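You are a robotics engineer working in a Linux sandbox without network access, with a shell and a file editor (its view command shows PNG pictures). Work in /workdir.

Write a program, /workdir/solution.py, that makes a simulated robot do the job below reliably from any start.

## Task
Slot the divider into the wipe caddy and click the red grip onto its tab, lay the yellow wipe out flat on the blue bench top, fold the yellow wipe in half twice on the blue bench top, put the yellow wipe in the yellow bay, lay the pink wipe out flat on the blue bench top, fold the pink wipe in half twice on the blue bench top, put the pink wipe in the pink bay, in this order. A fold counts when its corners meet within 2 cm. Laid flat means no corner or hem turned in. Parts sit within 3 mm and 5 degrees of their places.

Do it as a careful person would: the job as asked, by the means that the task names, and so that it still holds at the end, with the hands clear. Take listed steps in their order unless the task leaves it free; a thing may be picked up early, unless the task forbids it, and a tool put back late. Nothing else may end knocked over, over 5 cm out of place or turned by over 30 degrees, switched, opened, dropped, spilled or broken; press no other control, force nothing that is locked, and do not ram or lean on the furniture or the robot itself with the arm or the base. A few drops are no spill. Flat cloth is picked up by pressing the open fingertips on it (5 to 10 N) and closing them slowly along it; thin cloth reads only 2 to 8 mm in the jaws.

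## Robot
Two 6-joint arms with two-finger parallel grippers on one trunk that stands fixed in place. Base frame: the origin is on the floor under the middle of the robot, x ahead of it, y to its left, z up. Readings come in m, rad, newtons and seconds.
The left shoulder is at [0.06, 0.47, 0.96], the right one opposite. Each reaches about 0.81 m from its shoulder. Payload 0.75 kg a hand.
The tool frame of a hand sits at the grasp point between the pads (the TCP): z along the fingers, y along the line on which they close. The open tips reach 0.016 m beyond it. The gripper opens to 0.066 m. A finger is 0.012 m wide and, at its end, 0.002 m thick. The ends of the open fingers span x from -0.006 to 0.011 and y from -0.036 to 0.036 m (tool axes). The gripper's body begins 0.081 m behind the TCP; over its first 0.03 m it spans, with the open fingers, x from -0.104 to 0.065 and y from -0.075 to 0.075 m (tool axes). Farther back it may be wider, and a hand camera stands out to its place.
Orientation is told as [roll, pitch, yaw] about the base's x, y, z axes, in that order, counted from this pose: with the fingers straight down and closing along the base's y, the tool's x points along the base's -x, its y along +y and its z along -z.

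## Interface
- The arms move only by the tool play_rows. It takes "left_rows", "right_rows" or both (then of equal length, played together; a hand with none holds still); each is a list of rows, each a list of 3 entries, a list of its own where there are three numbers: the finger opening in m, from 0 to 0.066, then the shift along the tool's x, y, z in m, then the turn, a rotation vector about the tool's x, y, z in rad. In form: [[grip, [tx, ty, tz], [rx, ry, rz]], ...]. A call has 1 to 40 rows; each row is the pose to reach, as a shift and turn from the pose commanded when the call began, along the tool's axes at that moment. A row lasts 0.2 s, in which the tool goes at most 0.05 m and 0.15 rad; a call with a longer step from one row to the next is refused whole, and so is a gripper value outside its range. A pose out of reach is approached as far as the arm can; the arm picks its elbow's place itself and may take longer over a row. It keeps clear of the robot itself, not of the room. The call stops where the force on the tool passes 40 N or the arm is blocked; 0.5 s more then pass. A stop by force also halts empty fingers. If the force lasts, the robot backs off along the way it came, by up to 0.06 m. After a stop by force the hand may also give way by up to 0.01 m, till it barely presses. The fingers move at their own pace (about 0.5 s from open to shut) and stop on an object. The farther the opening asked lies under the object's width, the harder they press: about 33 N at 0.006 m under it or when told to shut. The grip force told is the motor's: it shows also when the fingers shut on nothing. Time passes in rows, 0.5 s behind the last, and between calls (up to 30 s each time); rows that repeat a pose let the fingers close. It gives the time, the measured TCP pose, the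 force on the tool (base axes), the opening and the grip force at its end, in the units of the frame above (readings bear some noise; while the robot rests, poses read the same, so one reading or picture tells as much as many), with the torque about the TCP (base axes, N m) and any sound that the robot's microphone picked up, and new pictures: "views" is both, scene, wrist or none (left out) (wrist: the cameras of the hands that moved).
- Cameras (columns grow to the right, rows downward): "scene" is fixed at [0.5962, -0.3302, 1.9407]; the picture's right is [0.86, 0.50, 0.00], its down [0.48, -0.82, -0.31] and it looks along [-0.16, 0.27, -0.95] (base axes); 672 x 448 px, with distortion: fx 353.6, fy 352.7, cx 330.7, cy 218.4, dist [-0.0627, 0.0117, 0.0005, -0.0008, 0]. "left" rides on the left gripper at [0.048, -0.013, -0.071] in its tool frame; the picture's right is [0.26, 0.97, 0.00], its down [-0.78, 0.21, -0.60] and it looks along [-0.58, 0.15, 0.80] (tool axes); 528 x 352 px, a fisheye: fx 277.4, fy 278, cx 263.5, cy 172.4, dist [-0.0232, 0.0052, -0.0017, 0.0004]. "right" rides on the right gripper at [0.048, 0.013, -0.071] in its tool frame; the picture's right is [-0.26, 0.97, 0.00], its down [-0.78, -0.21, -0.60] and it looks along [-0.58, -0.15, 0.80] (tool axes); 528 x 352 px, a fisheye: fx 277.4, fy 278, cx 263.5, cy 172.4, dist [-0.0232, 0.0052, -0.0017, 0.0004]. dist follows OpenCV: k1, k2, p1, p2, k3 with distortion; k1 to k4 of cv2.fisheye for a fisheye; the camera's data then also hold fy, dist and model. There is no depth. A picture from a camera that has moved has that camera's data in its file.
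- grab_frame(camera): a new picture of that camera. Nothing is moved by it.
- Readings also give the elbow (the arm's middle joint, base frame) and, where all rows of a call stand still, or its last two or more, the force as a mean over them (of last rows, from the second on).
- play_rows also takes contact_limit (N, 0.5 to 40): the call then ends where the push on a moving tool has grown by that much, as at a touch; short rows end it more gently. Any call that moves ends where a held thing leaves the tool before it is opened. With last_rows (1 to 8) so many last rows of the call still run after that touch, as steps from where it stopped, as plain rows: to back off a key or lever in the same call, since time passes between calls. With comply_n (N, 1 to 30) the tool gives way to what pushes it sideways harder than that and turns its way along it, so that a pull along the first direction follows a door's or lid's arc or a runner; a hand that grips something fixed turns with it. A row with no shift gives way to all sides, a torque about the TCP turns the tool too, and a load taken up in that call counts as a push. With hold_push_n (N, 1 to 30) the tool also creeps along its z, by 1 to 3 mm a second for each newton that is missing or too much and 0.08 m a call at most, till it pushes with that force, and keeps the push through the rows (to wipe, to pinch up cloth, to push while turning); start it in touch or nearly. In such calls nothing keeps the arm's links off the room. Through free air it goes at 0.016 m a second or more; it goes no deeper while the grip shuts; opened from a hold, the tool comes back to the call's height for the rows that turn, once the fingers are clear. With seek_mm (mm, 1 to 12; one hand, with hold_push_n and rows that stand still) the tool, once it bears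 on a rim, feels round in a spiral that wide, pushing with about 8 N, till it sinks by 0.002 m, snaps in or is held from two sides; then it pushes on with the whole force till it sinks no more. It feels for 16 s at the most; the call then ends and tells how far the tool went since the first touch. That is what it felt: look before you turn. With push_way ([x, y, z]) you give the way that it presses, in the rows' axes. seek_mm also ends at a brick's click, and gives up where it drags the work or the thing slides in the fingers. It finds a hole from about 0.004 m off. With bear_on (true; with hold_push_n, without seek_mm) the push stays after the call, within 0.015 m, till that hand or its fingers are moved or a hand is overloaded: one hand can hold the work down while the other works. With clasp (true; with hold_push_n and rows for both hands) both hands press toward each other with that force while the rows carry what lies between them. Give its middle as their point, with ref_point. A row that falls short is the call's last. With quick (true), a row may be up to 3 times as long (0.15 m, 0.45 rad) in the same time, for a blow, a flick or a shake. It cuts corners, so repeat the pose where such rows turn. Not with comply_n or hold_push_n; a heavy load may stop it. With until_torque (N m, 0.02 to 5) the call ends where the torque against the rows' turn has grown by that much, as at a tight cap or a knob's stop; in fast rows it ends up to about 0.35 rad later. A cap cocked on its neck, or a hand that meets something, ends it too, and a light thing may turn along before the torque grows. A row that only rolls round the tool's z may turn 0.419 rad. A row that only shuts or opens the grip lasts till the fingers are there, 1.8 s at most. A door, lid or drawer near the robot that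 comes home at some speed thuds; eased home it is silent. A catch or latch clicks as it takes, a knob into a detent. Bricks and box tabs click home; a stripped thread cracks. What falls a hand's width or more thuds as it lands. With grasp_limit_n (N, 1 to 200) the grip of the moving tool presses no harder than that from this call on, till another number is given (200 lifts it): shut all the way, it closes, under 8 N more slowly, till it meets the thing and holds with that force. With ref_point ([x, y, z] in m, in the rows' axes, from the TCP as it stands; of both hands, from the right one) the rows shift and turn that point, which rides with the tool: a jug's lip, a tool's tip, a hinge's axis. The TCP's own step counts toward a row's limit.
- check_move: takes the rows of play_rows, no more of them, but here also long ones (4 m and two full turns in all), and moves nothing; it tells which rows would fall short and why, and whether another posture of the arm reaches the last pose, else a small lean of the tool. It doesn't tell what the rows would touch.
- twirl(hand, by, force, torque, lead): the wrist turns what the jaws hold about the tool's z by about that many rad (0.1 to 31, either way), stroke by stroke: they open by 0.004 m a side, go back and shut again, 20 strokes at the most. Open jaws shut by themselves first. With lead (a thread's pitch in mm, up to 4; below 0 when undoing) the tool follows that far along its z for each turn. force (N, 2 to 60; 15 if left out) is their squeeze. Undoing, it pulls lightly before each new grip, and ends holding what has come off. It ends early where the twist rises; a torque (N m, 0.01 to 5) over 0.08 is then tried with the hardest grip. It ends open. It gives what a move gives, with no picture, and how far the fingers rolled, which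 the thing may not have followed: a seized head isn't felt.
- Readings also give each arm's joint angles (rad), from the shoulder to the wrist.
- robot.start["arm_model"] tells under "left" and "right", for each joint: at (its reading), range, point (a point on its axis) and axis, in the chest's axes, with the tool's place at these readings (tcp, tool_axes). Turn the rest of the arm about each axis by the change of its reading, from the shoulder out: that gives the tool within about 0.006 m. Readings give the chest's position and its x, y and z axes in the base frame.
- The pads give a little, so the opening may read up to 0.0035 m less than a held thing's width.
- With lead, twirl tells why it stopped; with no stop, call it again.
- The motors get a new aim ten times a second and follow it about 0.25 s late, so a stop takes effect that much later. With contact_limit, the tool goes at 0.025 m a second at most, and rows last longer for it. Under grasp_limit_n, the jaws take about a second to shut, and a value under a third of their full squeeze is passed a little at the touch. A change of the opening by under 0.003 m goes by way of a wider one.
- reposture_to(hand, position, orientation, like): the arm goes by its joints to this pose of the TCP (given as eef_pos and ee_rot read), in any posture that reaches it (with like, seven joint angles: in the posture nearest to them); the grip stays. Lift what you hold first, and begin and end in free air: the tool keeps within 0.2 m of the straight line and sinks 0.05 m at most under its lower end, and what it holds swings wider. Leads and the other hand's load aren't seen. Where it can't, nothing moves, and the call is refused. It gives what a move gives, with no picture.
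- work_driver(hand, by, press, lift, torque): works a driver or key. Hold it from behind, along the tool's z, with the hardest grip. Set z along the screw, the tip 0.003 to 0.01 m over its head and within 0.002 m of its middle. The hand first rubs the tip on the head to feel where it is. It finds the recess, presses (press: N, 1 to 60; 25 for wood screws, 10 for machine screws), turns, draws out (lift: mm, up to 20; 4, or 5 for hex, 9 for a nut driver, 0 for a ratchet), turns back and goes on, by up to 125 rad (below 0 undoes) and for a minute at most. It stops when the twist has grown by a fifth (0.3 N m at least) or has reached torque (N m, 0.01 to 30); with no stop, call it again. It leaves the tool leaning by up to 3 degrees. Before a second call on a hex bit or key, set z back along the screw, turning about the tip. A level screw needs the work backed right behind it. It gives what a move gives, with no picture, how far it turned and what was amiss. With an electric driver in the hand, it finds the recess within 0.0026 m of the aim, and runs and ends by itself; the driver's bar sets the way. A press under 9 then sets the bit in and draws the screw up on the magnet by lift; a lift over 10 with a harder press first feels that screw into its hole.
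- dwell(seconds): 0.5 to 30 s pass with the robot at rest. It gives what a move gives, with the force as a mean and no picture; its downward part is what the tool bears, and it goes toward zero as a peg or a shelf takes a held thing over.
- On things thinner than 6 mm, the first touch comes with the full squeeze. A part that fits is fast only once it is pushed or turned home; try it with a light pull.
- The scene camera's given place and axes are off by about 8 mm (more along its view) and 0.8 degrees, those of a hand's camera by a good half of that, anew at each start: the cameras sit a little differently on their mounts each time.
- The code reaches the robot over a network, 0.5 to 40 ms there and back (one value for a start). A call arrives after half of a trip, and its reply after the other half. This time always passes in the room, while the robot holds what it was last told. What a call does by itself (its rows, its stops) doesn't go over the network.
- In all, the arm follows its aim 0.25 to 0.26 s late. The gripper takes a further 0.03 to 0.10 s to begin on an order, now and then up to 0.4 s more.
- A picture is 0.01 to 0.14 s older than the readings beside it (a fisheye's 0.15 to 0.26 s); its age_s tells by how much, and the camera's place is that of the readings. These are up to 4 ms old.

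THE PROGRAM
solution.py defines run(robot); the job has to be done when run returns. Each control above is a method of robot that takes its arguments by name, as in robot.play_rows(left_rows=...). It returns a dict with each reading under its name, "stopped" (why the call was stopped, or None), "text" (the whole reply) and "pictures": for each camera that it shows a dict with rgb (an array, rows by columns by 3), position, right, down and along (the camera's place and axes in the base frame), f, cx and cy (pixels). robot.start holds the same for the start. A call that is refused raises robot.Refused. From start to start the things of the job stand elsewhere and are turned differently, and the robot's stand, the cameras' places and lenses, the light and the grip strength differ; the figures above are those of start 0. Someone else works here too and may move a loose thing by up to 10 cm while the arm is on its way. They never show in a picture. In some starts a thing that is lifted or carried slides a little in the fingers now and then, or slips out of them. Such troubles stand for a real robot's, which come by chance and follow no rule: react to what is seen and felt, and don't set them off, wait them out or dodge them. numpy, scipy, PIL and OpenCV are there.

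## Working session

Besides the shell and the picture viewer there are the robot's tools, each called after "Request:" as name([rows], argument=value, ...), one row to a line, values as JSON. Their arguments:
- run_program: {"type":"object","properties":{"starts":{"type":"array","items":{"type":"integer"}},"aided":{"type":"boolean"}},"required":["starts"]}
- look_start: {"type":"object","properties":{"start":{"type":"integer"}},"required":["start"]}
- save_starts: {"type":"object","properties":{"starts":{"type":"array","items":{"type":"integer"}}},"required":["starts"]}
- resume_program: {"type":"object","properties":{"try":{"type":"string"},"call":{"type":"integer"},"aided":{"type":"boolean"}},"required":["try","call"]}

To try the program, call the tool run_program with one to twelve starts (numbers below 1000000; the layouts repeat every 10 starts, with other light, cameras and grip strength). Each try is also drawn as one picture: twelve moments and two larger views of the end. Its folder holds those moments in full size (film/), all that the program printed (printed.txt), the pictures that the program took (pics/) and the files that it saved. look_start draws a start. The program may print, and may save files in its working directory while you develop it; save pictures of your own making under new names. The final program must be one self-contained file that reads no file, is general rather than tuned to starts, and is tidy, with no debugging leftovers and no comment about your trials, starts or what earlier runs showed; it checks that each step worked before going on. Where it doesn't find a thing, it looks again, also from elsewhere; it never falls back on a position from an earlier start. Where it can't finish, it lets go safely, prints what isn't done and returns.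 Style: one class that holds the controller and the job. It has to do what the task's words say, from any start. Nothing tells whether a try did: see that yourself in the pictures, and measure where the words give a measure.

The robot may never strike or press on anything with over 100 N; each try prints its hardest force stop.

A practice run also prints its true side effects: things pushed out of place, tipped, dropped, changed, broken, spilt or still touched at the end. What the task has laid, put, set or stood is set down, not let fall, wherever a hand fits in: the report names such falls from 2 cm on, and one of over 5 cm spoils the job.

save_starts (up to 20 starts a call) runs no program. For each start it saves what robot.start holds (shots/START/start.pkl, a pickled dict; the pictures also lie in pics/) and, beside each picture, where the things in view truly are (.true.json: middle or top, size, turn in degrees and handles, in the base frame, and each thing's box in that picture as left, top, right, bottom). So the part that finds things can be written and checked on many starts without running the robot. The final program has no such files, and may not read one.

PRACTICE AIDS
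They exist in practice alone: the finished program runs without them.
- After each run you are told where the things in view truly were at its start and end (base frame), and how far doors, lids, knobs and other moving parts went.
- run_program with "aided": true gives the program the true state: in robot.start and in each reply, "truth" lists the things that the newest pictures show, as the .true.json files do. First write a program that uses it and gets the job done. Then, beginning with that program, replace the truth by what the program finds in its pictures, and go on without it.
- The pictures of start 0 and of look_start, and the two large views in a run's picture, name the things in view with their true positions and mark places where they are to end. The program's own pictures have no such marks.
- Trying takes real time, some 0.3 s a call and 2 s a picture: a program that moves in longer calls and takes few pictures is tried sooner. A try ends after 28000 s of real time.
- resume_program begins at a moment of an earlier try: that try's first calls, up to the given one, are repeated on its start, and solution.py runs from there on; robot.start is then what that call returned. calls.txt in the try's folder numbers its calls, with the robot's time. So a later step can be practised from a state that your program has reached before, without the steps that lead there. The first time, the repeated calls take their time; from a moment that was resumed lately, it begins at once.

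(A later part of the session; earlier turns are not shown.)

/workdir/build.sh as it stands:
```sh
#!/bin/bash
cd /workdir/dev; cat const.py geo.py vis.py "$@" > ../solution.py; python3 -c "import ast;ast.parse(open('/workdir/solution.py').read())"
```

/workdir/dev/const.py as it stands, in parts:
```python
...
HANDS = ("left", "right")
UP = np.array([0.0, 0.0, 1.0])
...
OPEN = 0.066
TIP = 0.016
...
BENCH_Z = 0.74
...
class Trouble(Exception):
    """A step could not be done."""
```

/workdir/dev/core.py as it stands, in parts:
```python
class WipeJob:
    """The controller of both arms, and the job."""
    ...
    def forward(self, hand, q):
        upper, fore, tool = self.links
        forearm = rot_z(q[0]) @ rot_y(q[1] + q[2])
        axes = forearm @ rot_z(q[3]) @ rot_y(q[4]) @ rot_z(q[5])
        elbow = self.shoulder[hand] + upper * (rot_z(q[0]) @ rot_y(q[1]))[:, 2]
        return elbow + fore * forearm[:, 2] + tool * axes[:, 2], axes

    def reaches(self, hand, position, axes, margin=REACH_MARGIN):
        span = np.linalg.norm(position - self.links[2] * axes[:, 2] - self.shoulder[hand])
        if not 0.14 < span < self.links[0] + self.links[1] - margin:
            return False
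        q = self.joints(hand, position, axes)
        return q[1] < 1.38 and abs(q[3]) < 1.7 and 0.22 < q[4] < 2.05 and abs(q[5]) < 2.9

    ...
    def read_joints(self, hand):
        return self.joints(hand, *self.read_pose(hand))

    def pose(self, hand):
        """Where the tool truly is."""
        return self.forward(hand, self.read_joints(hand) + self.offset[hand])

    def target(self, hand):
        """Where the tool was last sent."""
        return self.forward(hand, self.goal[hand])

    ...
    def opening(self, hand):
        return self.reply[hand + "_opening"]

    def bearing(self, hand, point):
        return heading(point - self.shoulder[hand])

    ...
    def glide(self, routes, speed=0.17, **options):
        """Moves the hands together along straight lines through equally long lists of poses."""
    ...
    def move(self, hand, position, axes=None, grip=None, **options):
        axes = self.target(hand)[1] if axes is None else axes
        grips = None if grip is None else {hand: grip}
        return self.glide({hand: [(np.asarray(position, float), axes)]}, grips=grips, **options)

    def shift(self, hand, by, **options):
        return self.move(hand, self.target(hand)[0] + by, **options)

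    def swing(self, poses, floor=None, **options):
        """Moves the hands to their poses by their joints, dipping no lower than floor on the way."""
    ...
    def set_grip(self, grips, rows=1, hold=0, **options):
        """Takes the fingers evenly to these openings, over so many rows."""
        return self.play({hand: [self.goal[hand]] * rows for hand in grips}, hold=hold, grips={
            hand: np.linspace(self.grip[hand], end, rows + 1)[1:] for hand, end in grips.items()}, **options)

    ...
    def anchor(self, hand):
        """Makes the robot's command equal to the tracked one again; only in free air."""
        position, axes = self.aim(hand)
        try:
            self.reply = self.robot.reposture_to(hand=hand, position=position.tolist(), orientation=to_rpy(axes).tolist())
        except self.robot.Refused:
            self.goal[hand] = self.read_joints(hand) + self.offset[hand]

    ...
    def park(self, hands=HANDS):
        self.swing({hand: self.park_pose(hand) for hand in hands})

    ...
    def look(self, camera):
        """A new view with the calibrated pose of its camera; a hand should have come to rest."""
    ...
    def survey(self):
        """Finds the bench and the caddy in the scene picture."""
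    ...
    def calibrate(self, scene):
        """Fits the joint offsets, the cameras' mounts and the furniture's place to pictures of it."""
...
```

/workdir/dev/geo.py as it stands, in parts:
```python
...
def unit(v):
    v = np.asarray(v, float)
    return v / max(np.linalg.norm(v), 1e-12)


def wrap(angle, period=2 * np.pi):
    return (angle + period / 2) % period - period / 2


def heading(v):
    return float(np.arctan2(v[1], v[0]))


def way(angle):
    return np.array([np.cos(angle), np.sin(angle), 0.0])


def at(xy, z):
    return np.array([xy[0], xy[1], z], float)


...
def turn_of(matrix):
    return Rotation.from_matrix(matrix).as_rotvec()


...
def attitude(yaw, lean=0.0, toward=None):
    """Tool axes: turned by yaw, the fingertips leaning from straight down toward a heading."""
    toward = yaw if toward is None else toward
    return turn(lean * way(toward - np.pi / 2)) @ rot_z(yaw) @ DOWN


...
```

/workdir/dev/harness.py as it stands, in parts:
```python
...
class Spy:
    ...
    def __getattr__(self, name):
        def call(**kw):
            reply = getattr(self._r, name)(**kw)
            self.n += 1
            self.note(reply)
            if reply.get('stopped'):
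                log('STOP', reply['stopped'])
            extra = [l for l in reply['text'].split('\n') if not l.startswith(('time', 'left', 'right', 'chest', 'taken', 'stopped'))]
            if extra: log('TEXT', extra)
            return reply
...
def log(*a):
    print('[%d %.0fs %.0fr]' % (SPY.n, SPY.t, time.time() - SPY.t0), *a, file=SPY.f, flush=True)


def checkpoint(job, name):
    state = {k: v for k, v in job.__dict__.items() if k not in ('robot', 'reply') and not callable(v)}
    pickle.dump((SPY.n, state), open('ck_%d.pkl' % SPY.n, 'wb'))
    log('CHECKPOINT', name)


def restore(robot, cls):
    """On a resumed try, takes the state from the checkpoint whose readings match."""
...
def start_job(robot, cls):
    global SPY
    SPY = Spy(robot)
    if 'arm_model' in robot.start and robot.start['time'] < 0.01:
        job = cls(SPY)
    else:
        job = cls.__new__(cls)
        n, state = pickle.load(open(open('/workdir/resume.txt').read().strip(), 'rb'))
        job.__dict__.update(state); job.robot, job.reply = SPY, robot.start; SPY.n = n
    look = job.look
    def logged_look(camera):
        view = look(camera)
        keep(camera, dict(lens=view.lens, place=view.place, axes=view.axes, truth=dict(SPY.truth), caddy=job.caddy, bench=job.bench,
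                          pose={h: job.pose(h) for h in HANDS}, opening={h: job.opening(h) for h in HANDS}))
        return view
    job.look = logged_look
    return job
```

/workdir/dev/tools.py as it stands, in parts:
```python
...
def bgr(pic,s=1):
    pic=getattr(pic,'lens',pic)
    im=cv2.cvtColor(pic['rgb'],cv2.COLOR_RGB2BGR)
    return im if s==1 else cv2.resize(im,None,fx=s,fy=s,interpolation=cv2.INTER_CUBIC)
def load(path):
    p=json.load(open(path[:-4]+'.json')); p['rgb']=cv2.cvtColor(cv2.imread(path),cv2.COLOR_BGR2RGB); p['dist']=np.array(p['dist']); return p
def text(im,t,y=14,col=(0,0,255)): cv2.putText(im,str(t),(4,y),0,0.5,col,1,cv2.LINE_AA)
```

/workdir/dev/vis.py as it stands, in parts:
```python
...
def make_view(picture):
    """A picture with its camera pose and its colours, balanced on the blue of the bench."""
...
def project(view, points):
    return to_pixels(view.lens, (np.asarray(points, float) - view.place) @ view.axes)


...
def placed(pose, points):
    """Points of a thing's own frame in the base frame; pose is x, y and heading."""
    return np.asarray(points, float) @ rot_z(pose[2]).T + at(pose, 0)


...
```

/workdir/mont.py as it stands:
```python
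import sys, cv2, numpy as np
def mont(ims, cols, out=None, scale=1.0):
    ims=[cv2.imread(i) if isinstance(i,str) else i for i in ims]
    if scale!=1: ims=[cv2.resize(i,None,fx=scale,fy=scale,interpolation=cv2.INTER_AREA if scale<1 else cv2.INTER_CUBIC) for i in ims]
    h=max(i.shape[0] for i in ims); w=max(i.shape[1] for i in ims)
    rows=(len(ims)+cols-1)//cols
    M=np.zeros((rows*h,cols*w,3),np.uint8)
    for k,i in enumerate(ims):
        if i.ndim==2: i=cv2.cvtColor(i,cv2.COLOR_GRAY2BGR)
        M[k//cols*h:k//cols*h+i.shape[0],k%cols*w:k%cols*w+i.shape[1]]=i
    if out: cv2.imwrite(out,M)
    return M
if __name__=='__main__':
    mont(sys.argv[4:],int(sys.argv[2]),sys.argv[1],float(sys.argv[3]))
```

```bash
cd /workdir; cat > dev/exp4.py <<'EOF'


def posture(job, hand, position, yaw, least=0.0):
    for lean in np.arange(least, 1.6, 0.04):
        axes = attitude(yaw, lean, job.bearing(hand, position))
        if job.reaches(hand, position, axes, 0.012):
            return np.array(position, float), axes
    raise Trouble('no reach %s' % position)


def corners(job, colour):
    job.look('scene')
    t = SPY.truth[colour + ' wipe']
    log(colour, t['own_corners'], t.get('lies_open'), t.get('top_z'))
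    return np.array(t['own_corners'])


def pinch(job, hand, p, yaw, width=0.04, deep=0.008, z=BENCH_Z):
    pos, axes = posture(job, hand, at(p, z + TIP), yaw)
    pos = at(p, z) - TIP * axes[:, 2]
    job.swing({hand: (pos + 0.06 * UP, axes)}, grips={hand: width}, hold=2)
    job.look(hand)
    job.move(hand, pos - deep * UP, speed=0.06, hold=2)
    log('down', job.pose(hand)[0] - pos, job.reply[hand + '_wrist_force'])
    job.look(hand)
    job.set_grip({hand: 0.0}, rows=8, hold=2)
    log('shut', job.pose(hand)[0] - pos, job.opening(hand))
    job.look(hand)
    job.move(hand, pos + 0.05 * UP, speed=0.08, hold=2)
    log('up', job.opening(hand))
    job.look(hand)


def run(robot):
    job = start_job(robot, WipeJob)
    for h in HANDS: job.anchor(h)
    job.calibrate(job.survey())
    checkpoint(job, 'calibrated')
    C = corners(job, 'yellow')
    h = 'left'
    mid = C.mean(0)
    job.swing({h: posture(job, h, at(mid, 0.93) - [0.0, 0, 0], 0)}, hold=2); job.look(h)
    c = C[0]; inward = unit(at(mid - c, 0))
    pinch(job, h, c + 0.015 * inward, wrap(heading(inward) + np.pi / 2, np.pi))
    p = job.target(h)[0]
    job.swing({h: posture(job, h, at(p, 1.22), job.bearing(h, p))})
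    y = job.bench[1] - 0.03
    top = np.array([0.42, y + 0.05, 1.22])
    job.swing({h: posture(job, h, top, job.bearing(h, top))}, hold=5)
    corners(job, 'yellow')
    r = np.array([0.33, y - 0.2, 0.93])
    job.swing({'right': (r, attitude(1.1, 1.0))}, hold=2); job.look('right')
    checkpoint(job, 'hanging')
    job.park(['right'])
    route = [[0.62, y, 1.2], [0.62, y, 1.12], [0.28, y, 0.80], [0.26, y, 0.765]]
    job.glide({h: [posture(job, h, np.array(p), job.bearing(h, np.array(p))) for p in route]}, speed=0.12)
    job.set_grip({h: 0.04}, hold=2)
    job.shift(h, 0.1 * UP)
    job.park([h])
    C = corners(job, 'yellow')
    mid = C.mean(0)
    job.swing({h: posture(job, h, at(mid, 0.97), job.bearing(h, mid))}, hold=2); job.look(h)
    job.park([h])
    checkpoint(job, 'laid')
EOF
./build.sh core.py harness.py exp4.py
cat > dev/show.py <<'EOF'
import sys; sys.path.insert(0,'/workdir/dev')
from tools import *
def D(f):
    d=pickle.load(open(f,'rb')); v=make_view(d['lens']); v.place,v.axes=d['place'],d['axes']; v.d=d; return v
def crop_scene(v,im,s=1):
    b=v.d['bench']; P=placed(b,[[-0.33,-0.35,0.74],[0.3,-0.35,0.74],[0.3,0.62,0.74],[-0.33,0.62,0.74]])
    return im
def top(v,z=BENCH_Z,x=(0.15,0.85),y=(-0.35,0.7),px=0.002):
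    xs=np.arange(x[1],x[0],-px); ys=np.arange(y[1],y[0],-px)
    P=np.stack(list(np.meshgrid(xs,ys,indexing='ij'))+[np.full((len(xs),len(ys)),z)],-1)
    q=project(v,P).astype(np.float32)
    return cv2.remap(bgr(v),q,None,cv2.INTER_CUBIC)
if __name__=='__main__':
    # show.py run cols scale sel...
    run,cols,scale=sys.argv[1],int(sys.argv[2]),float(sys.argv[3])
    fs=sorted(glob.glob('/workdir/runs/%s/dbg/*.pkl'%run))
    fs=[f for f in fs if f.split('_')[-1][:-4] in('scene','left','right')]
    sel=sys.argv[4:]
    def ok(n):
        for s in sel:
            if '-' in s:
                a,b=s.split('-')
                if int(a)<=n<=int(b or 99999): return True
            elif int(s)==n: return True
    ims=[]
    for f in fs:
        n=int(f.split('/')[-1].split('_')[0])
        if not ok(n): continue
        v=D(f)
        im=top(v) if 'scene' in f else bgr(v)
        im=cv2.resize(im,(528,352)); text(im,f.split('/')[-1][:-4]); ims.append(im)
    mont(ims,cols,'/workdir/v/m.png',scale)
EOF
```

```text
(no output)
```

Request:
run_program(starts=[0], aided=true)

```text
start 0: the program ran to its end; ended at 102 s after 49 calls; force stops 1, the hardest at 56 N; side effects: none; picture: runs/009_start0/film.png
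truly, at the start (base frame, m): divider middle [0.617, -0.428, 0.779], turned -16.0 degrees; red grip middle [0.433, -0.501, 0.751], turned -13.0 degrees; yellow wipe middle [0.337, 0.4, 0.765], its own corners [[0.321, 0.513, 0.741], [0.325, 0.408, 0.745], [0.435, 0.328, 0.754], [0.25, 0.416, 0.775]], 28% lying open; blue bench top top [0.51, 0.05, 0.74], turned -90.0 degrees; yellow bay top [0.355, -0.25, 0.744], turned -90.0 degrees; pink wipe middle [0.569, 0.405, 0.762], its own corners [[0.605, 0.476, 0.745], [0.536, 0.43, 0.745], [0.515, 0.291, 0.777], [0.682, 0.417, 0.745]], 27% lying open; pink bay top [0.555, -0.25, 0.744], turned -90.0 degrees; white wash tray middle [0.346, 0.354, 0.752], turned -92.0 degrees; divider rest middle [0.617, -0.428, 0.752], turned -16.0 degrees
truly, at the end (base frame, m): divider middle [0.617, -0.428, 0.779], turned -16.0 degrees; red grip middle [0.433, -0.501, 0.751], turned -13.0 degrees; yellow wipe middle [0.339, 0.394, 0.762], its own corners [[0.335, 0.529, 0.743], [0.325, 0.401, 0.745], [0.435, 0.323, 0.754], [0.249, 0.403, 0.776]], 30% lying open; blue bench top top [0.51, 0.05, 0.74], turned -90.0 degrees; yellow bay top [0.355, -0.25, 0.744], turned -90.0 degrees; pink wipe middle [0.569, 0.405, 0.762], its own corners [[0.605, 0.476, 0.745], [0.536, 0.43, 0.745], [0.515, 0.291, 0.777], [0.682, 0.417, 0.745]], 27% lying open; pink bay top [0.555, -0.25, 0.744], turned -90.0 degrees; white wash tray middle [0.345, 0.35, 0.752], turned -91.0 degrees
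```

```bash
cd /workdir; cat runs/009_start0/log.txt; python3 dev/show.py 009_start0 3 1 25-
```

```text
[24 48s 44r] CHECKPOINT calibrated
[25 48s 46r] yellow [[0.321, 0.513, 0.741], [0.325, 0.408, 0.745], [0.435, 0.328, 0.754], [0.25, 0.416, 0.775]] 0.28 0.821
[30 55s 55r] STOP stopped in row 6 (left hand): the force on the tool passed its limit at 56 N (the readings are from after the stop); the commanded pose is now the measured one
[30 55s 55r] TEXT ['stops so far: 1, the hardest at 56 N']
[30 55s 55r] down [0.0128 0.0022 0.0212] [-1.7, 0.3, 6.2]
[32 59s 63r] TEXT ['stops so far: 1, the hardest at 56 N']
[32 59s 63r] shut [ 0.0083 -0.0009  0.0219] 0.0
[34 60s 65r] TEXT ['stops so far: 1, the hardest at 56 N']
[34 60s 65r] up 0.0
[36 63s 68r] TEXT ['stops so far: 1, the hardest at 56 N']
[37 68s 71r] TEXT ['stops so far: 1, the hardest at 56 N']
[38 68s 72r] yellow [[0.335, 0.529, 0.743], [0.325, 0.401, 0.745], [0.435, 0.323, 0.754], [0.249, 0.403, 0.776]] 0.3 0.815
[39 76s 76r] TEXT ['stops so far: 1, the hardest at 56 N']
[40 76s 77r] CHECKPOINT hanging
[41 83s 81r] TEXT ['stops so far: 1, the hardest at 56 N']
[42 90s 87r] TEXT ['stops so far: 1, the hardest at 56 N']
[43 92s 88r] TEXT ['stops so far: 1, the hardest at 56 N']
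[44 93s 89r] TEXT ['stops so far: 1, the hardest at 56 N']
[45 98s 92r] TEXT ['stops so far: 1, the hardest at 56 N']
[46 98s 93r] yellow [[0.335, 0.529, 0.743], [0.325, 0.401, 0.745], [0.435, 0.323, 0.754], [0.249, 0.403, 0.776]] 0.3 0.815
[47 100s 94r] TEXT ['stops so far: 1, the hardest at 56 N']
[49 102s 96r] TEXT ['stops so far: 1, the hardest at 56 N']
[49 102s 96r] CHECKPOINT laid
```

View /workdir/v/m.png

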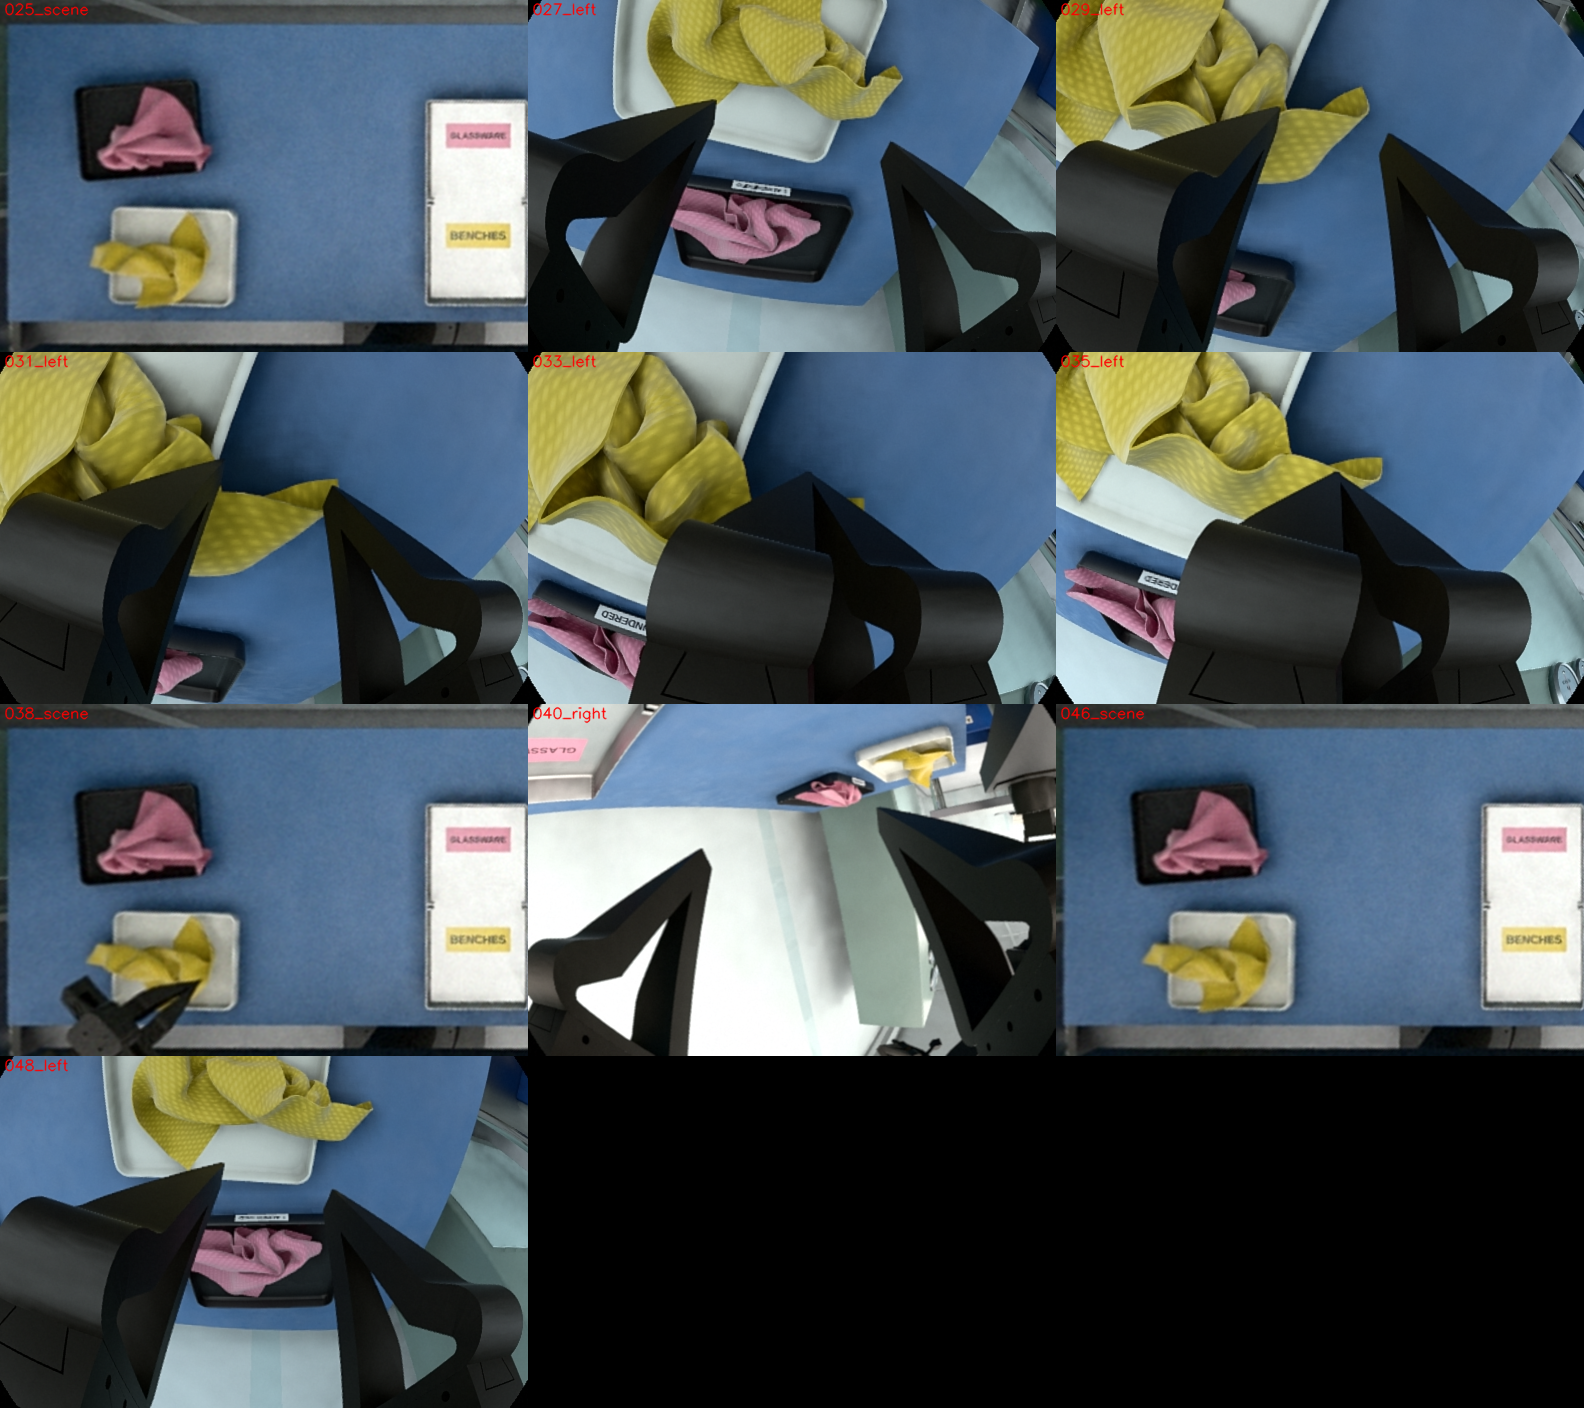

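```bash
cd /workdir; python3 - <<'EOF'
import re
s=open('dev/harness.py').read()
s=s.replace("'taken', 'stopped'))]","'taken', 'stopped', 'stops so'))]")
s=re.sub(r"def restore.*?return job\n\n\n","",s,flags=re.S,count=1)
open('dev/harness.py','w').write(s)
s=open('dev/exp4.py').read()
s=s[:s.index('def run(')]
open('dev/expb.py','w').write(s)
open('dev/exp4.py','w').write('''
def lay(job, h, y, x0, x1, length, z_end=0.765):
    route = [[x0, y, BENCH_Z + length + 0.03], [x0, y, BENCH_Z + length - 0.04], [x1 + 0.03, y, 0.80], [x1, y, z_end]]
    job.glide({h: [posture(job, h, np.array(p), job.bearing(h, np.array(p))) for p in route]}, speed=0.12)
    job.set_grip({h: 0.04}, hold=2)
    job.shift(h, 0.1 * UP)


def overview(job, h, colour):
    job.park([h])
    C = corners(job, colour)
    mid = C.mean(0)
    job.swing({h: posture(job, h, at(mid, 0.95) + [0.03, 0, 0], job.bearing(h, mid))}, grips={h: OPEN}, hold=2); job.look(h)
    return C


def run(robot):
    job = start_job(robot, WipeJob)
    C = corners(job, 'yellow')
    h = 'left'
    mid = np.array(SPY.truth['yellow wipe']['centre'])
    job.swing({h: posture(job, h, at(mid, 0.86), 0)}, grips={h: 0.05})
    job.move(h, at(mid, 0.768), speed=0.08)
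    job.set_grip({h: 0}, hold=1); log(job.opening(h))
    job.move(h, at(mid, 1.05))
    y = job.bench[1] - 0.0
    lay(job, h, y, 0.55, 0.33, 0.25)
    C = overview(job, h, 'yellow')
    checkpoint(job, 'laid1')
    mid = np.array(SPY.truth['yellow wipe']['centre'])
    c = C[np.argmax(np.linalg.norm(C - mid, axis=1))]; inward = unit(at(mid - c, 0))
    pinch(job, h, c + 0.015 * inward, job.bearing(h, c) + wrap(heading(inward) - job.bearing(h, c), np.pi))
    top = np.array([0.42, y + 0.05, 1.22])
    job.swing({h: posture(job, h, top, job.bearing(h, top))}, hold=5)
    corners(job, 'yellow')
    r = np.array([0.33, y - 0.2, 0.93])
    job.swing({'right': (r, attitude(1.1, 1.0))}, hold=2); job.look('right')
    checkpoint(job, 'hanging')
    job.park(['right'])
    lay(job, h, y, 0.62, 0.26, 0.42)
    overview(job, h, 'yellow')
    checkpoint(job, 'laid2')
''')
EOF
./build.sh core.py harness.py expb.py exp4.py; echo /workdir/runs/009_start0/ck_24.pkl > resume.txt; sed -n 20,27p runs/009_start0/calls.txt | cut -c1-150
```

```text
20 40.7 s play_rows
21 40.7 s grab_frame
22 43.7 s play_rows
23 43.7 s grab_frame
24 48.3 s play_rows
25 49.1 s grab_frame
26 51.3 s play_rows
27 51.3 s grab_frame
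```

Request:
resume_program(try="009_start0", call=24, aided=true)

```text
start 0: the program ran to its end; ended at 134 s after 32 calls; force stops 0; side effects: none; picture: runs/010_start0/film.png
truly, at the start (base frame, m): divider middle [0.617, -0.428, 0.779], turned -16.0 degrees; red grip middle [0.433, -0.501, 0.751], turned -13.0 degrees; yellow wipe middle [0.337, 0.4, 0.765], its own corners [[0.321, 0.513, 0.741], [0.325, 0.408, 0.745], [0.435, 0.328, 0.754], [0.25, 0.416, 0.775]], 28% lying open; blue bench top top [0.51, 0.05, 0.74], turned -90.0 degrees; yellow bay top [0.355, -0.25, 0.744], turned -90.0 degrees; pink wipe middle [0.569, 0.405, 0.762], its own corners [[0.605, 0.476, 0.745], [0.536, 0.43, 0.745], [0.515, 0.291, 0.777], [0.682, 0.417, 0.745]], 27% lying open; pink bay top [0.555, -0.25, 0.744], turned -90.0 degrees; white wash tray middle [0.346, 0.354, 0.752], turned -92.0 degrees; divider rest middle [0.617, -0.428, 0.752], turned -16.0 degrees
truly, at the end (base frame, m): divider middle [0.617, -0.428, 0.779], turned -16.0 degrees; red grip middle [0.433, -0.501, 0.751], turned -13.0 degrees; yellow wipe middle [0.416, 0.054, 0.753], its own corners [[0.489, 0.038, 0.745], [0.535, 0.007, 0.741], [0.496, 0.046, 0.741], [0.356, 0.106, 0.742]], 25% lying open; blue bench top top [0.51, 0.05, 0.74], turned -90.0 degrees; yellow bay top [0.355, -0.25, 0.744], turned -90.0 degrees; pink wipe middle [0.569, 0.405, 0.762], its own corners [[0.605, 0.476, 0.745], [0.536, 0.43, 0.745], [0.515, 0.291, 0.777], [0.682, 0.417, 0.745]], 27% lying open; pink bay top [0.555, -0.25, 0.744], turned -90.0 degrees; wipe caddy middle [0.455, -0.25, 0.76], turned -90.0 degrees; white wash tray middle [0.346, 0.354, 0.752], turned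 -92.0 degrees; black wash tray middle [0.596, 0.422, 0.752], turned -85.0 degrees
```

```bash
cd /workdir; cat runs/010_start0/log.txt; python3 dev/show.py 010_start0 3 1 26-
```

```text
[25 48s 1r] yellow [[0.321, 0.513, 0.741], [0.325, 0.408, 0.745], [0.435, 0.328, 0.754], [0.25, 0.416, 0.775]] 0.28 0.821
[28 58s 16r] 0.0033
[34 75s 47r] yellow [[0.485, 0.046, 0.748], [0.537, 0.028, 0.741], [0.496, 0.047, 0.741], [0.355, 0.106, 0.742]] 0.24 0.788
[36 81s 51r] CHECKPOINT laid1
[39 85s 56r] down [ 0.001  -0.006   0.0037] [-14.0, 12.4, 11.3]
[41 93s 72r] shut [ 0.0038 -0.0048  0.0012] 0.0018
[43 94s 75r] up 0.0
[46 99s 79r] yellow [[0.489, 0.038, 0.745], [0.535, 0.007, 0.741], [0.496, 0.046, 0.741], [0.356, 0.106, 0.742]] 0.25 0.784
[48 106s 84r] CHECKPOINT hanging
[54 128s 98r] yellow [[0.489, 0.038, 0.745], [0.535, 0.007, 0.741], [0.496, 0.046, 0.741], [0.356, 0.106, 0.742]] 0.25 0.784
[56 134s 101r] CHECKPOINT laid2
```

View /workdir/v/m.png

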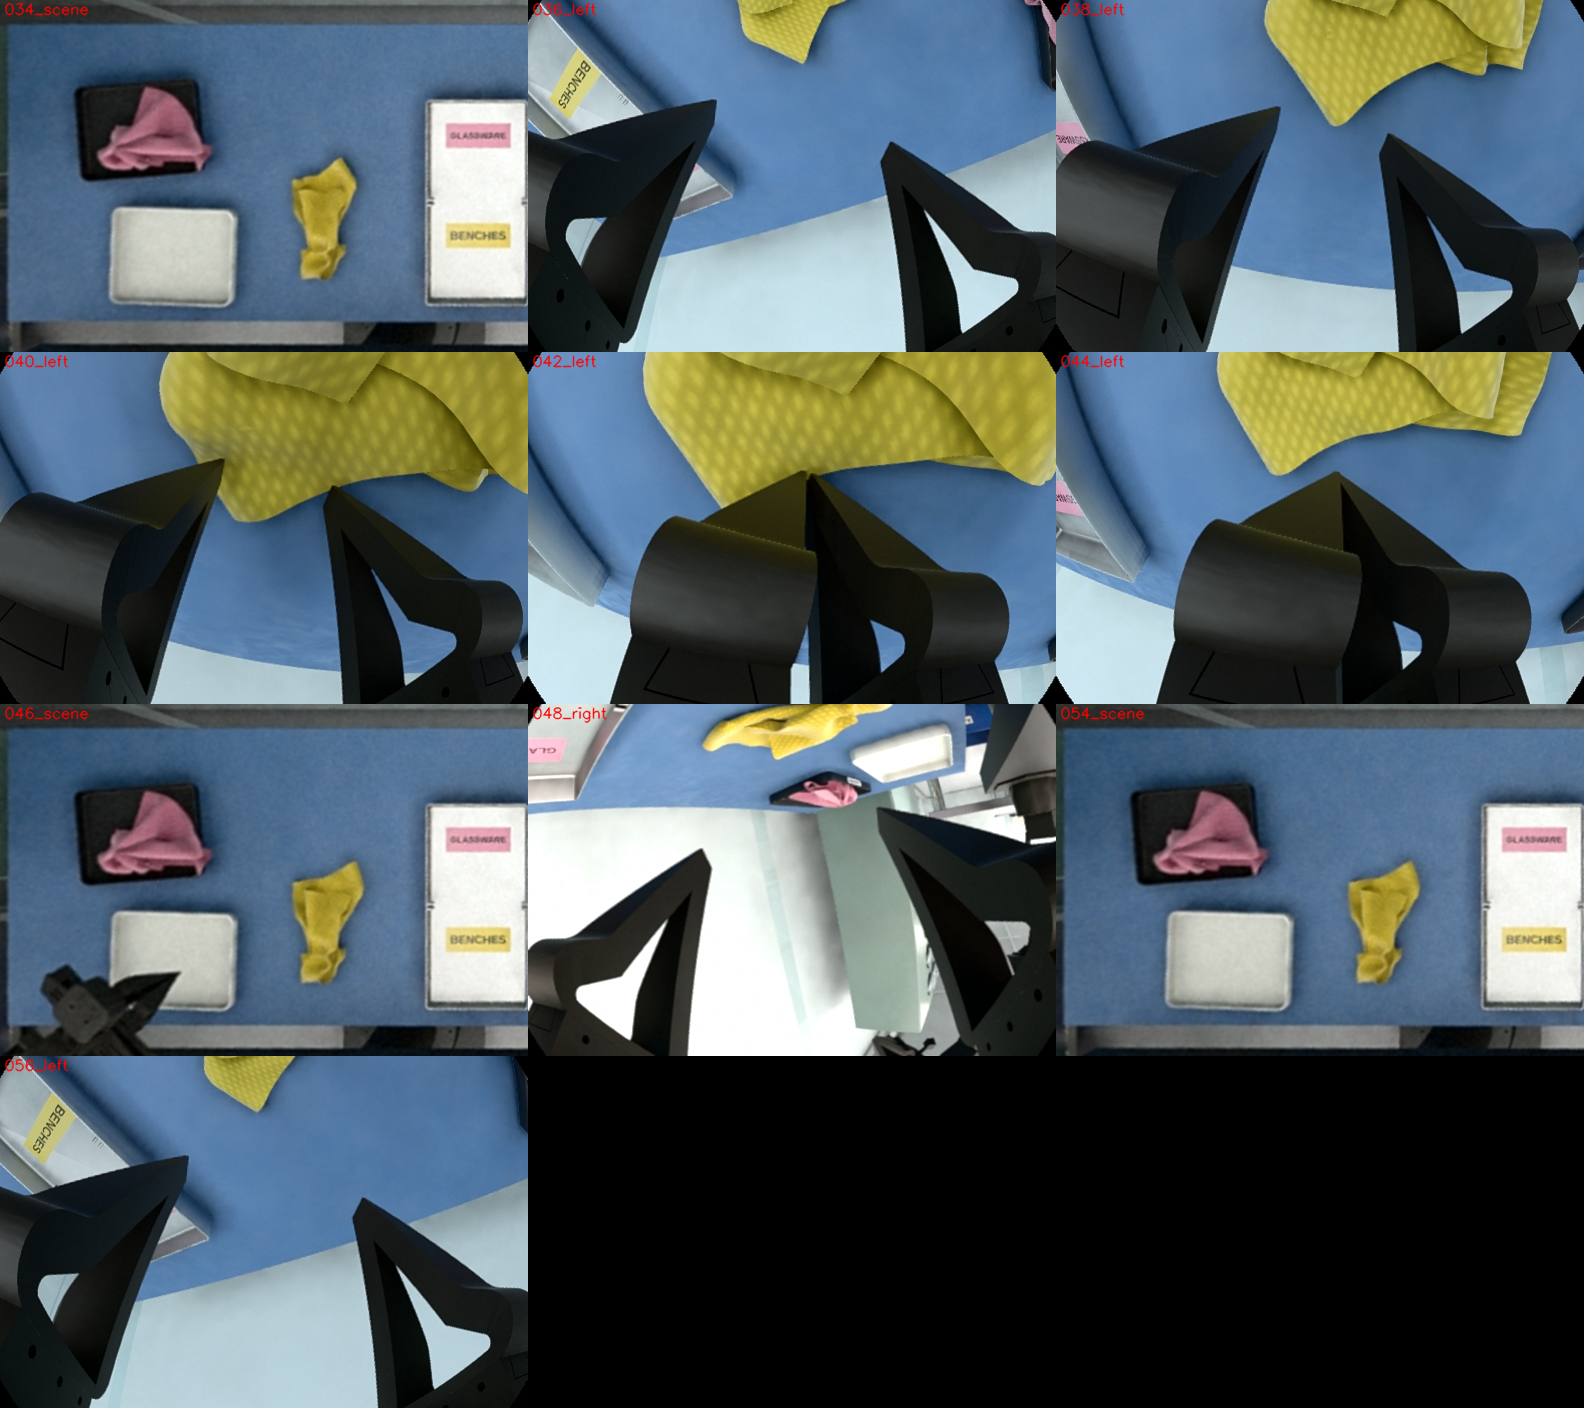

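```bash
cd /workdir; python3 - <<'EOF'
s=open('dev/harness.py').read()
s=s.replace("    job.look = logged_look\n","""    job.look = logged_look
    play = job.play
    def logged_play(paths, *a, **k):
        r = play(paths, *a, **k)
        with open('plays.pkl', 'ab') as f:
            for h in paths:
                pickle.dump((SPY.n, h, job.read_joints(h), job.goal[h] - job.offset[h] - job.lag[h], job.goal[h] - job.offset[h], job.reply[h + '_wrist_force'], job.reply[h + '_moment'], k.get('hold', 0), r), f)
        return r
    job.play = logged_play
""")
open('dev/harness.py','w').write(s)
open('dev/expb.py','w').write('''

def posture(job, hand, position, yaw, least=0.0):
    for lean in np.arange(least, 1.6, 0.04):
        axes = attitude(yaw, lean, job.bearing(hand, position))
        if job.reaches(hand, position, axes, 0.012):
            return np.array(position, float), axes
    raise Trouble('no reach %s' % position)


def level(job, hand, tip, yaw):
    """Tool pose with the tips at a point and the closing line level."""
    b = job.bearing(hand, tip); yaw = b + wrap(yaw - b, np.pi)
    for lean in np.arange(0, 1.0, 0.04):
        axes = attitude(yaw, lean)
        if job.reaches(hand, tip - TIP * axes[:, 2], axes, 0.015):
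            return tip - TIP * axes[:, 2], axes
    raise Trouble('no level reach %s' % tip)


def corners(job, colour):
    job.look('scene')
    t = SPY.truth[colour + ' wipe']
    log(colour, t['own_corners'], t.get('lies_open'), t.get('top_z'))
    return np.array(t['own_corners'])


def pinch(job, hand, p, yaw, width=0.04, deep=0.010, z=BENCH_Z, pics=True, rows=8, up=0.05):
    pos, axes = level(job, hand, at(p, z), yaw)
    job.swing({hand: (pos + 0.05 * UP, axes)}, grips={hand: width}, hold=1)
    job.move(hand, pos - deep * UP, speed=0.06, hold=2)
    down = 1000 * (job.pose(hand)[0] - pos), job.reply[hand + '_wrist_force']
    if pics: job.look(hand)
    job.set_grip({hand: 0.0}, rows=rows, hold=2)
    shut = job.opening(hand)
    job.move(hand, pos + up * UP, speed=0.08, hold=2)
    log('pinch', hand, width, deep, 'lean %.2f' % np.arccos(-axes[2, 2]), *down, shut, job.opening(hand))
    if pics: job.look(hand)
    return job.opening(hand) > 0.0008


def lay(job, h, y, x0, x1, length, z_end=0.765):
    route = [[x0, y, BENCH_Z + length + 0.03], [x0, y, BENCH_Z + length - 0.04], [x1 + 0.03, y, 0.80], [x1, y, z_end]]
    job.glide({h: [posture(job, h, np.array(p), job.bearing(h, np.array(p))) for p in route]}, speed=0.12)
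    job.set_grip({h: 0.04}, hold=2)
    job.shift(h, 0.1 * UP)


def peer(job, h, mid, height=0.22):
    p = at(mid, BENCH_Z + height); b = job.bearing(h, p)
    for back in np.arange(0, 0.3, 0.02):
        pos = p - back * way(b)
        axes = attitude(b, np.arctan2(back + 0.03, height + 0.07) - 0.25)
        if job.reaches(h, pos, axes, 0.015): break
    job.swing({h: (pos, axes)}, grips={h: OPEN}, hold=2)
    return job.look(h)


def overview(job, h, colour):
    job.park([h])
    C = corners(job, colour)
    peer(job, h, np.array(SPY.truth[colour + ' wipe']['centre']))
    return C
''')
open('dev/exp4.py','w').write('''

def run(robot):
    job = start_job(robot, WipeJob)
    h = 'left'; y = job.bench[1]
    for inset, width, deep, across in ((0.025, 0.04, 0.012, True), (0.035, 0.055, 0.012, True), (0.02, 0.06, 0.012, False), (0.04, 0.06, 0.016, False)):
        C = corners(job, 'yellow')
        mid = np.array(SPY.truth['yellow wipe']['centre'])
        c = C[1]; inward = unit(at(mid - c, 0))
        if pinch(job, h, c + inset * inward, heading(inward) + (0 if across else np.pi / 2), width, deep): break
    top = np.array([0.42, y + 0.05, 1.22])
    job.swing({h: posture(job, h, top, job.bearing(h, top))}, hold=5)
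    corners(job, 'yellow'); log(job.pose(h)[0], job.opening(h))
    r = np.array([0.28, y - 0.25, 0.93])
    job.swing({'right': (r, attitude(1.1, 1.9))}, hold=2); job.look('right')
    checkpoint(job, 'hanging')
    job.park(['right'])
    lay(job, h, y, 0.62, 0.26, 0.42)
    overview(job, h, 'yellow')
    checkpoint(job, 'laid2')
''')
EOF
./build.sh core.py harness.py expb.py exp4.py; echo /workdir/runs/010_start0/ck_36.pkl > resume.txt; head -5 runs/010_start0/calls.txt; wc -l runs/010_start0/calls.txt
```

```text
1 0.8 s reposture_to
2 1.5 s reposture_to
3 5.0 s play_rows
4 5.0 s grab_frame
5 8.8 s play_rows
56 runs/010_start0/calls.txt
```

Request:
resume_program(try="010_start0", call=36, aided=true)

```text
start 0: the program ran to its end; ended at 150 s after 28 calls; force stops 0; side effects: none; picture: runs/011_start0/film.png
truly, at the start (base frame, m): divider middle [0.617, -0.428, 0.779], turned -16.0 degrees; red grip middle [0.433, -0.501, 0.751], turned -13.0 degrees; yellow wipe middle [0.337, 0.4, 0.765], its own corners [[0.321, 0.513, 0.741], [0.325, 0.408, 0.745], [0.435, 0.328, 0.754], [0.25, 0.416, 0.775]], 28% lying open; blue bench top top [0.51, 0.05, 0.74], turned -90.0 degrees; yellow bay top [0.355, -0.25, 0.744], turned -90.0 degrees; pink wipe middle [0.569, 0.405, 0.762], its own corners [[0.605, 0.476, 0.745], [0.536, 0.43, 0.745], [0.515, 0.291, 0.777], [0.682, 0.417, 0.745]], 27% lying open; pink bay top [0.555, -0.25, 0.744], turned -90.0 degrees; white wash tray middle [0.346, 0.354, 0.752], turned -92.0 degrees; divider rest middle [0.617, -0.428, 0.752], turned -16.0 degrees
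truly, at the end (base frame, m): divider middle [0.617, -0.428, 0.779], turned -16.0 degrees; red grip middle [0.433, -0.501, 0.751], turned -13.0 degrees; yellow wipe middle [0.357, 0.06, 0.752], its own corners [[0.436, 0.072, 0.746], [0.266, -0.006, 0.763], [0.397, 0.031, 0.751], [0.503, -0.021, 0.756]], 30% lying open; blue bench top top [0.51, 0.05, 0.74], turned -90.0 degrees; yellow bay top [0.355, -0.25, 0.744], turned -90.0 degrees; pink wipe middle [0.569, 0.405, 0.762], its own corners [[0.605, 0.476, 0.745], [0.536, 0.43, 0.745], [0.515, 0.291, 0.777], [0.682, 0.417, 0.745]], 27% lying open; pink bay top [0.555, -0.25, 0.744], turned -90.0 degrees; white wash tray middle [0.346, 0.354, 0.752], turned -92.0 degrees; wipe caddy middle [0.455, -0.25, 0.76], turned -90.0 degrees
```

```bash
cd /workdir; r=$(ls -t runs | head -1); cat runs/$r/log.txt; python3 dev/show.py $r 3 0.8 38-
```

```text
[37 81s 1r] yellow [[0.485, 0.046, 0.748], [0.537, 0.028, 0.741], [0.496, 0.047, 0.741], [0.355, 0.106, 0.742]] 0.24 0.788
[42 94s 21r] STOP stopped in row 5 (left hand): the held thing left the tool; the commanded pose is now the measured one
[42 94s 21r] pinch left 0.04 0.012 lean 0.24 [ 4.5201 -4.4292  2.913 ] [-12.3, 12.3, 13.3] 0.0013 0.0004
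[44 94s 22r] yellow [[0.495, 0.051, 0.751], [0.542, 0.033, 0.741], [0.498, 0.048, 0.741], [0.36, 0.103, 0.742]] 0.23 0.784
[49 107s 47r] pinch left 0.055 0.012 lean 0.20 [-0.958  -1.1422  3.2434] [-14.7, 13.0, 9.4] 0.0055 0.0035
[52 112s 58r] yellow [[0.472, 0.103, 1.014], [0.463, 0.078, 1.234], [0.415, 0.062, 1.052], [0.377, 0.085, 0.9]] 0.11 1.248
[52 112s 58r] [0.423  0.0977 1.227 ] 0.0035
[55 121s 79r] CHECKPOINT hanging
[62 145s 123r] yellow [[0.436, 0.072, 0.746], [0.266, -0.006, 0.763], [0.397, 0.031, 0.751], [0.503, -0.021, 0.756]] 0.3 0.789
[64 150s 126r] CHECKPOINT laid2
```

View /workdir/v/m.png

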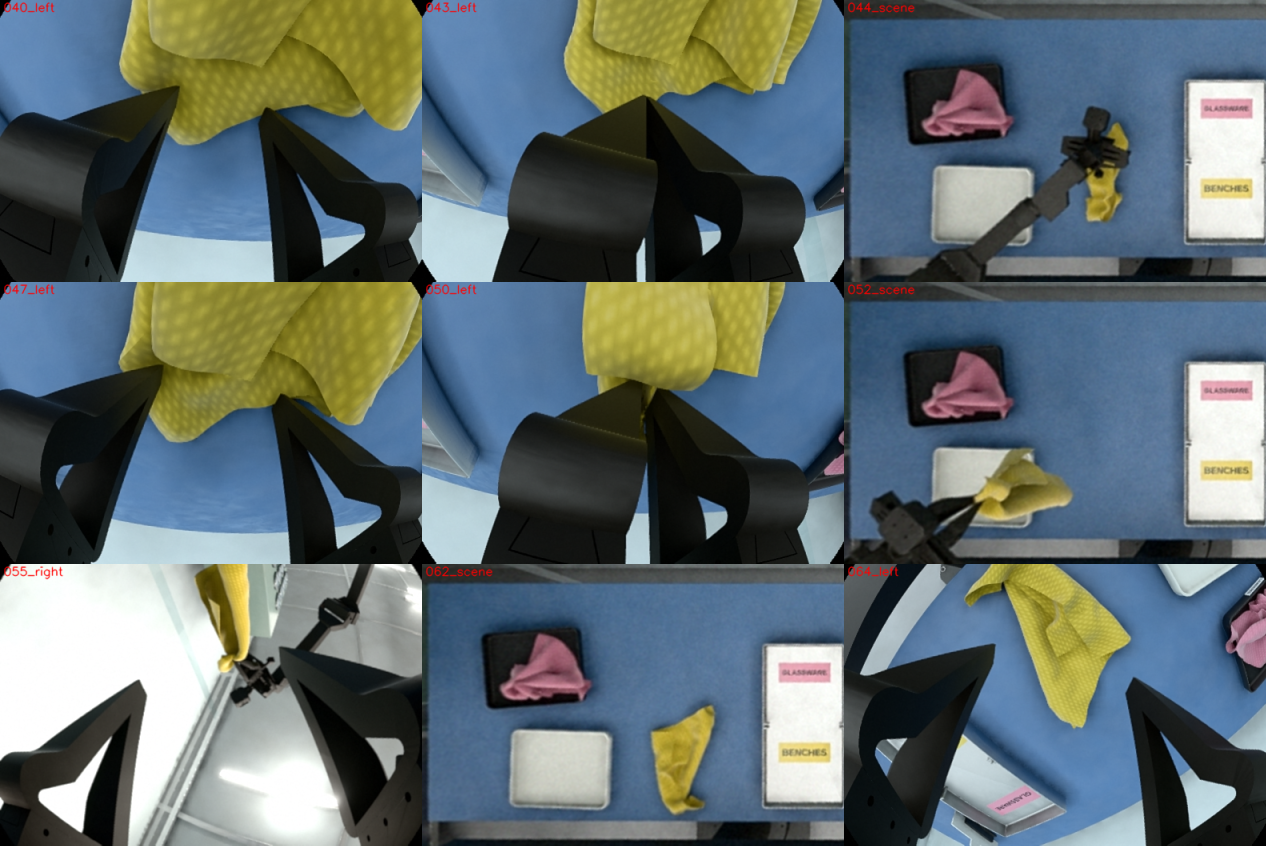

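```bash
cd /workdir; cat > dev/t_k.py <<'EOF'
import sys; sys.path.insert(0,'/workdir/dev')
from tools import *
exec(open('/workdir/dev/core.py').read())
job=WipeJob.__new__(WipeJob); job.__dict__.update(pickle.load(open('/workdir/runs/009_start0/ck_24.pkl','rb'))[1])
def loadall(f):
    out=[]; f=open(f,'rb')
    while True:
        try: out.append(pickle.load(f))
        except EOFError: return out
def jac(h,q):
    p,R=job.forward(h,q); J=[]
    for k in range(6):
        p2,R2=job.forward(h,q+1e-5*np.eye(6)[k]); J.append(np.r_[p2-p,turn_of(R2@R.T)]/1e-5)
    return np.array(J).T
if __name__=='__main__':
  for n,h,qm,qc,qg,F,M,hold,r in loadall(sys.argv[1]):
    print(n,h,hold,(1000*(qm-qc)).round(1),(jac(h,qm).T@np.r_[F,M]).round(2),F)
EOF
python3 dev/t_k.py runs/011_start0/plays.pkl
```

```text
38 left 1 [  3.4  25.1 -28.4  -1.9  18.5   6.3] [ 0.38 -2.5  -1.56  0.17 -0.35  0.09] [1.8, -0.7, 3.8]
39 left 2 [  3.4 -15.9  15.1  -1.1  -1.8   9. ] [ 0.13 -4.87  0.4  -0.05  2.85  0.06] [-12.3, 12.3, 13.3]
41 left 2 [ -2.7 -12.5  10.6   4.  -12.   -0.3] [-0.11 -4.41 -0.99  0.01  1.06 -0.  ] [-6.1, 5.7, 9.4]
42 left 2 [-1.8 -4.5  6.1 -2.2 25.7  4.4] [ 0.05 -3.07 -2.15  0.15 -0.73  0.06] [2.4, -2.1, 4.1]
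45 left 1 [-5.8 22.5 26.9 -2.1 15.1  8. ] [-0.59  1.9  -0.57 -0.04 -1.71  0.16] [5.9, -6.7, -5.5]
46 left 2 [ -5.7 -25.9  30.5  -1.3  18.6   5.6] [-0.59 -1.85  2.49 -0.28  3.63  0.05] [-14.7, 13.0, 9.4]
48 left 2 [ -4.5 -18.8  20.7   4.3   8.3  -1.4] [ 0.24 -3.72 -1.68  0.17  0.08  0.01] [-0.9, 1.4, 6.5]
49 left 2 [-4.  30.9 13.8  2.6 26.6 -6.8] [-0.04  3.97  2.25 -0.05  0.33 -0.11] [-1.0, 0.6, -6.3]
51 left 5 [  -1.7  100.8 -144.2    5.3  101.7  -15.1] [ 0.4   2.76  1.89  0.23  0.58 -0.14] [0.1, 0.6, -5.7]
54 right 2 [  1.6  -3.5  -5.8  14.6 -13.    3.5] [-0.39 -0.81 -0.85  0.26  0.21 -0.08] [2.6, 1.1, 2.2]
57 right 0 [ 1.9 13.1 15.3  9.6  5.   7.8] [0.21 0.79 1.34 0.32 0.25 0.13] [0.0, 1.7, -3.6]
58 left 0 [  3.6 -14.7   4.6  -1.   26.8  -5.2] [-0.06 -2.18 -1.81 -0.17 -0.42 -0.11] [0.8, -2.5, 3.9]
59 left 2 [  4.1 -11.3   5.9  -1.4  24.1  -4.3] [ 0.25 -2.03 -1.83 -0.07 -0.5  -0.07] [1.6, -2.4, 3.4]
60 left 0 [ 3.3 20.7  8.9  2.  26.3 -6.4] [ 0.5   2.48  1.7   0.29  0.15 -0.03] [0.5, 1.3, -5.2]
61 left 0 [ -4.3   8.7 -41.1   9.3  46.3   1.9] [-0.08 -0.34 -2.72 -0.24 -1.42  0.06] [6.3, 2.2, 4.5]
63 left 2 [ -2.   19.1 -18.2  -0.9  33.2  -4.8] [-0.57  2.16  5.07  0.01  3.95  0.07] [-12.7, 16.2, -4.6]
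```

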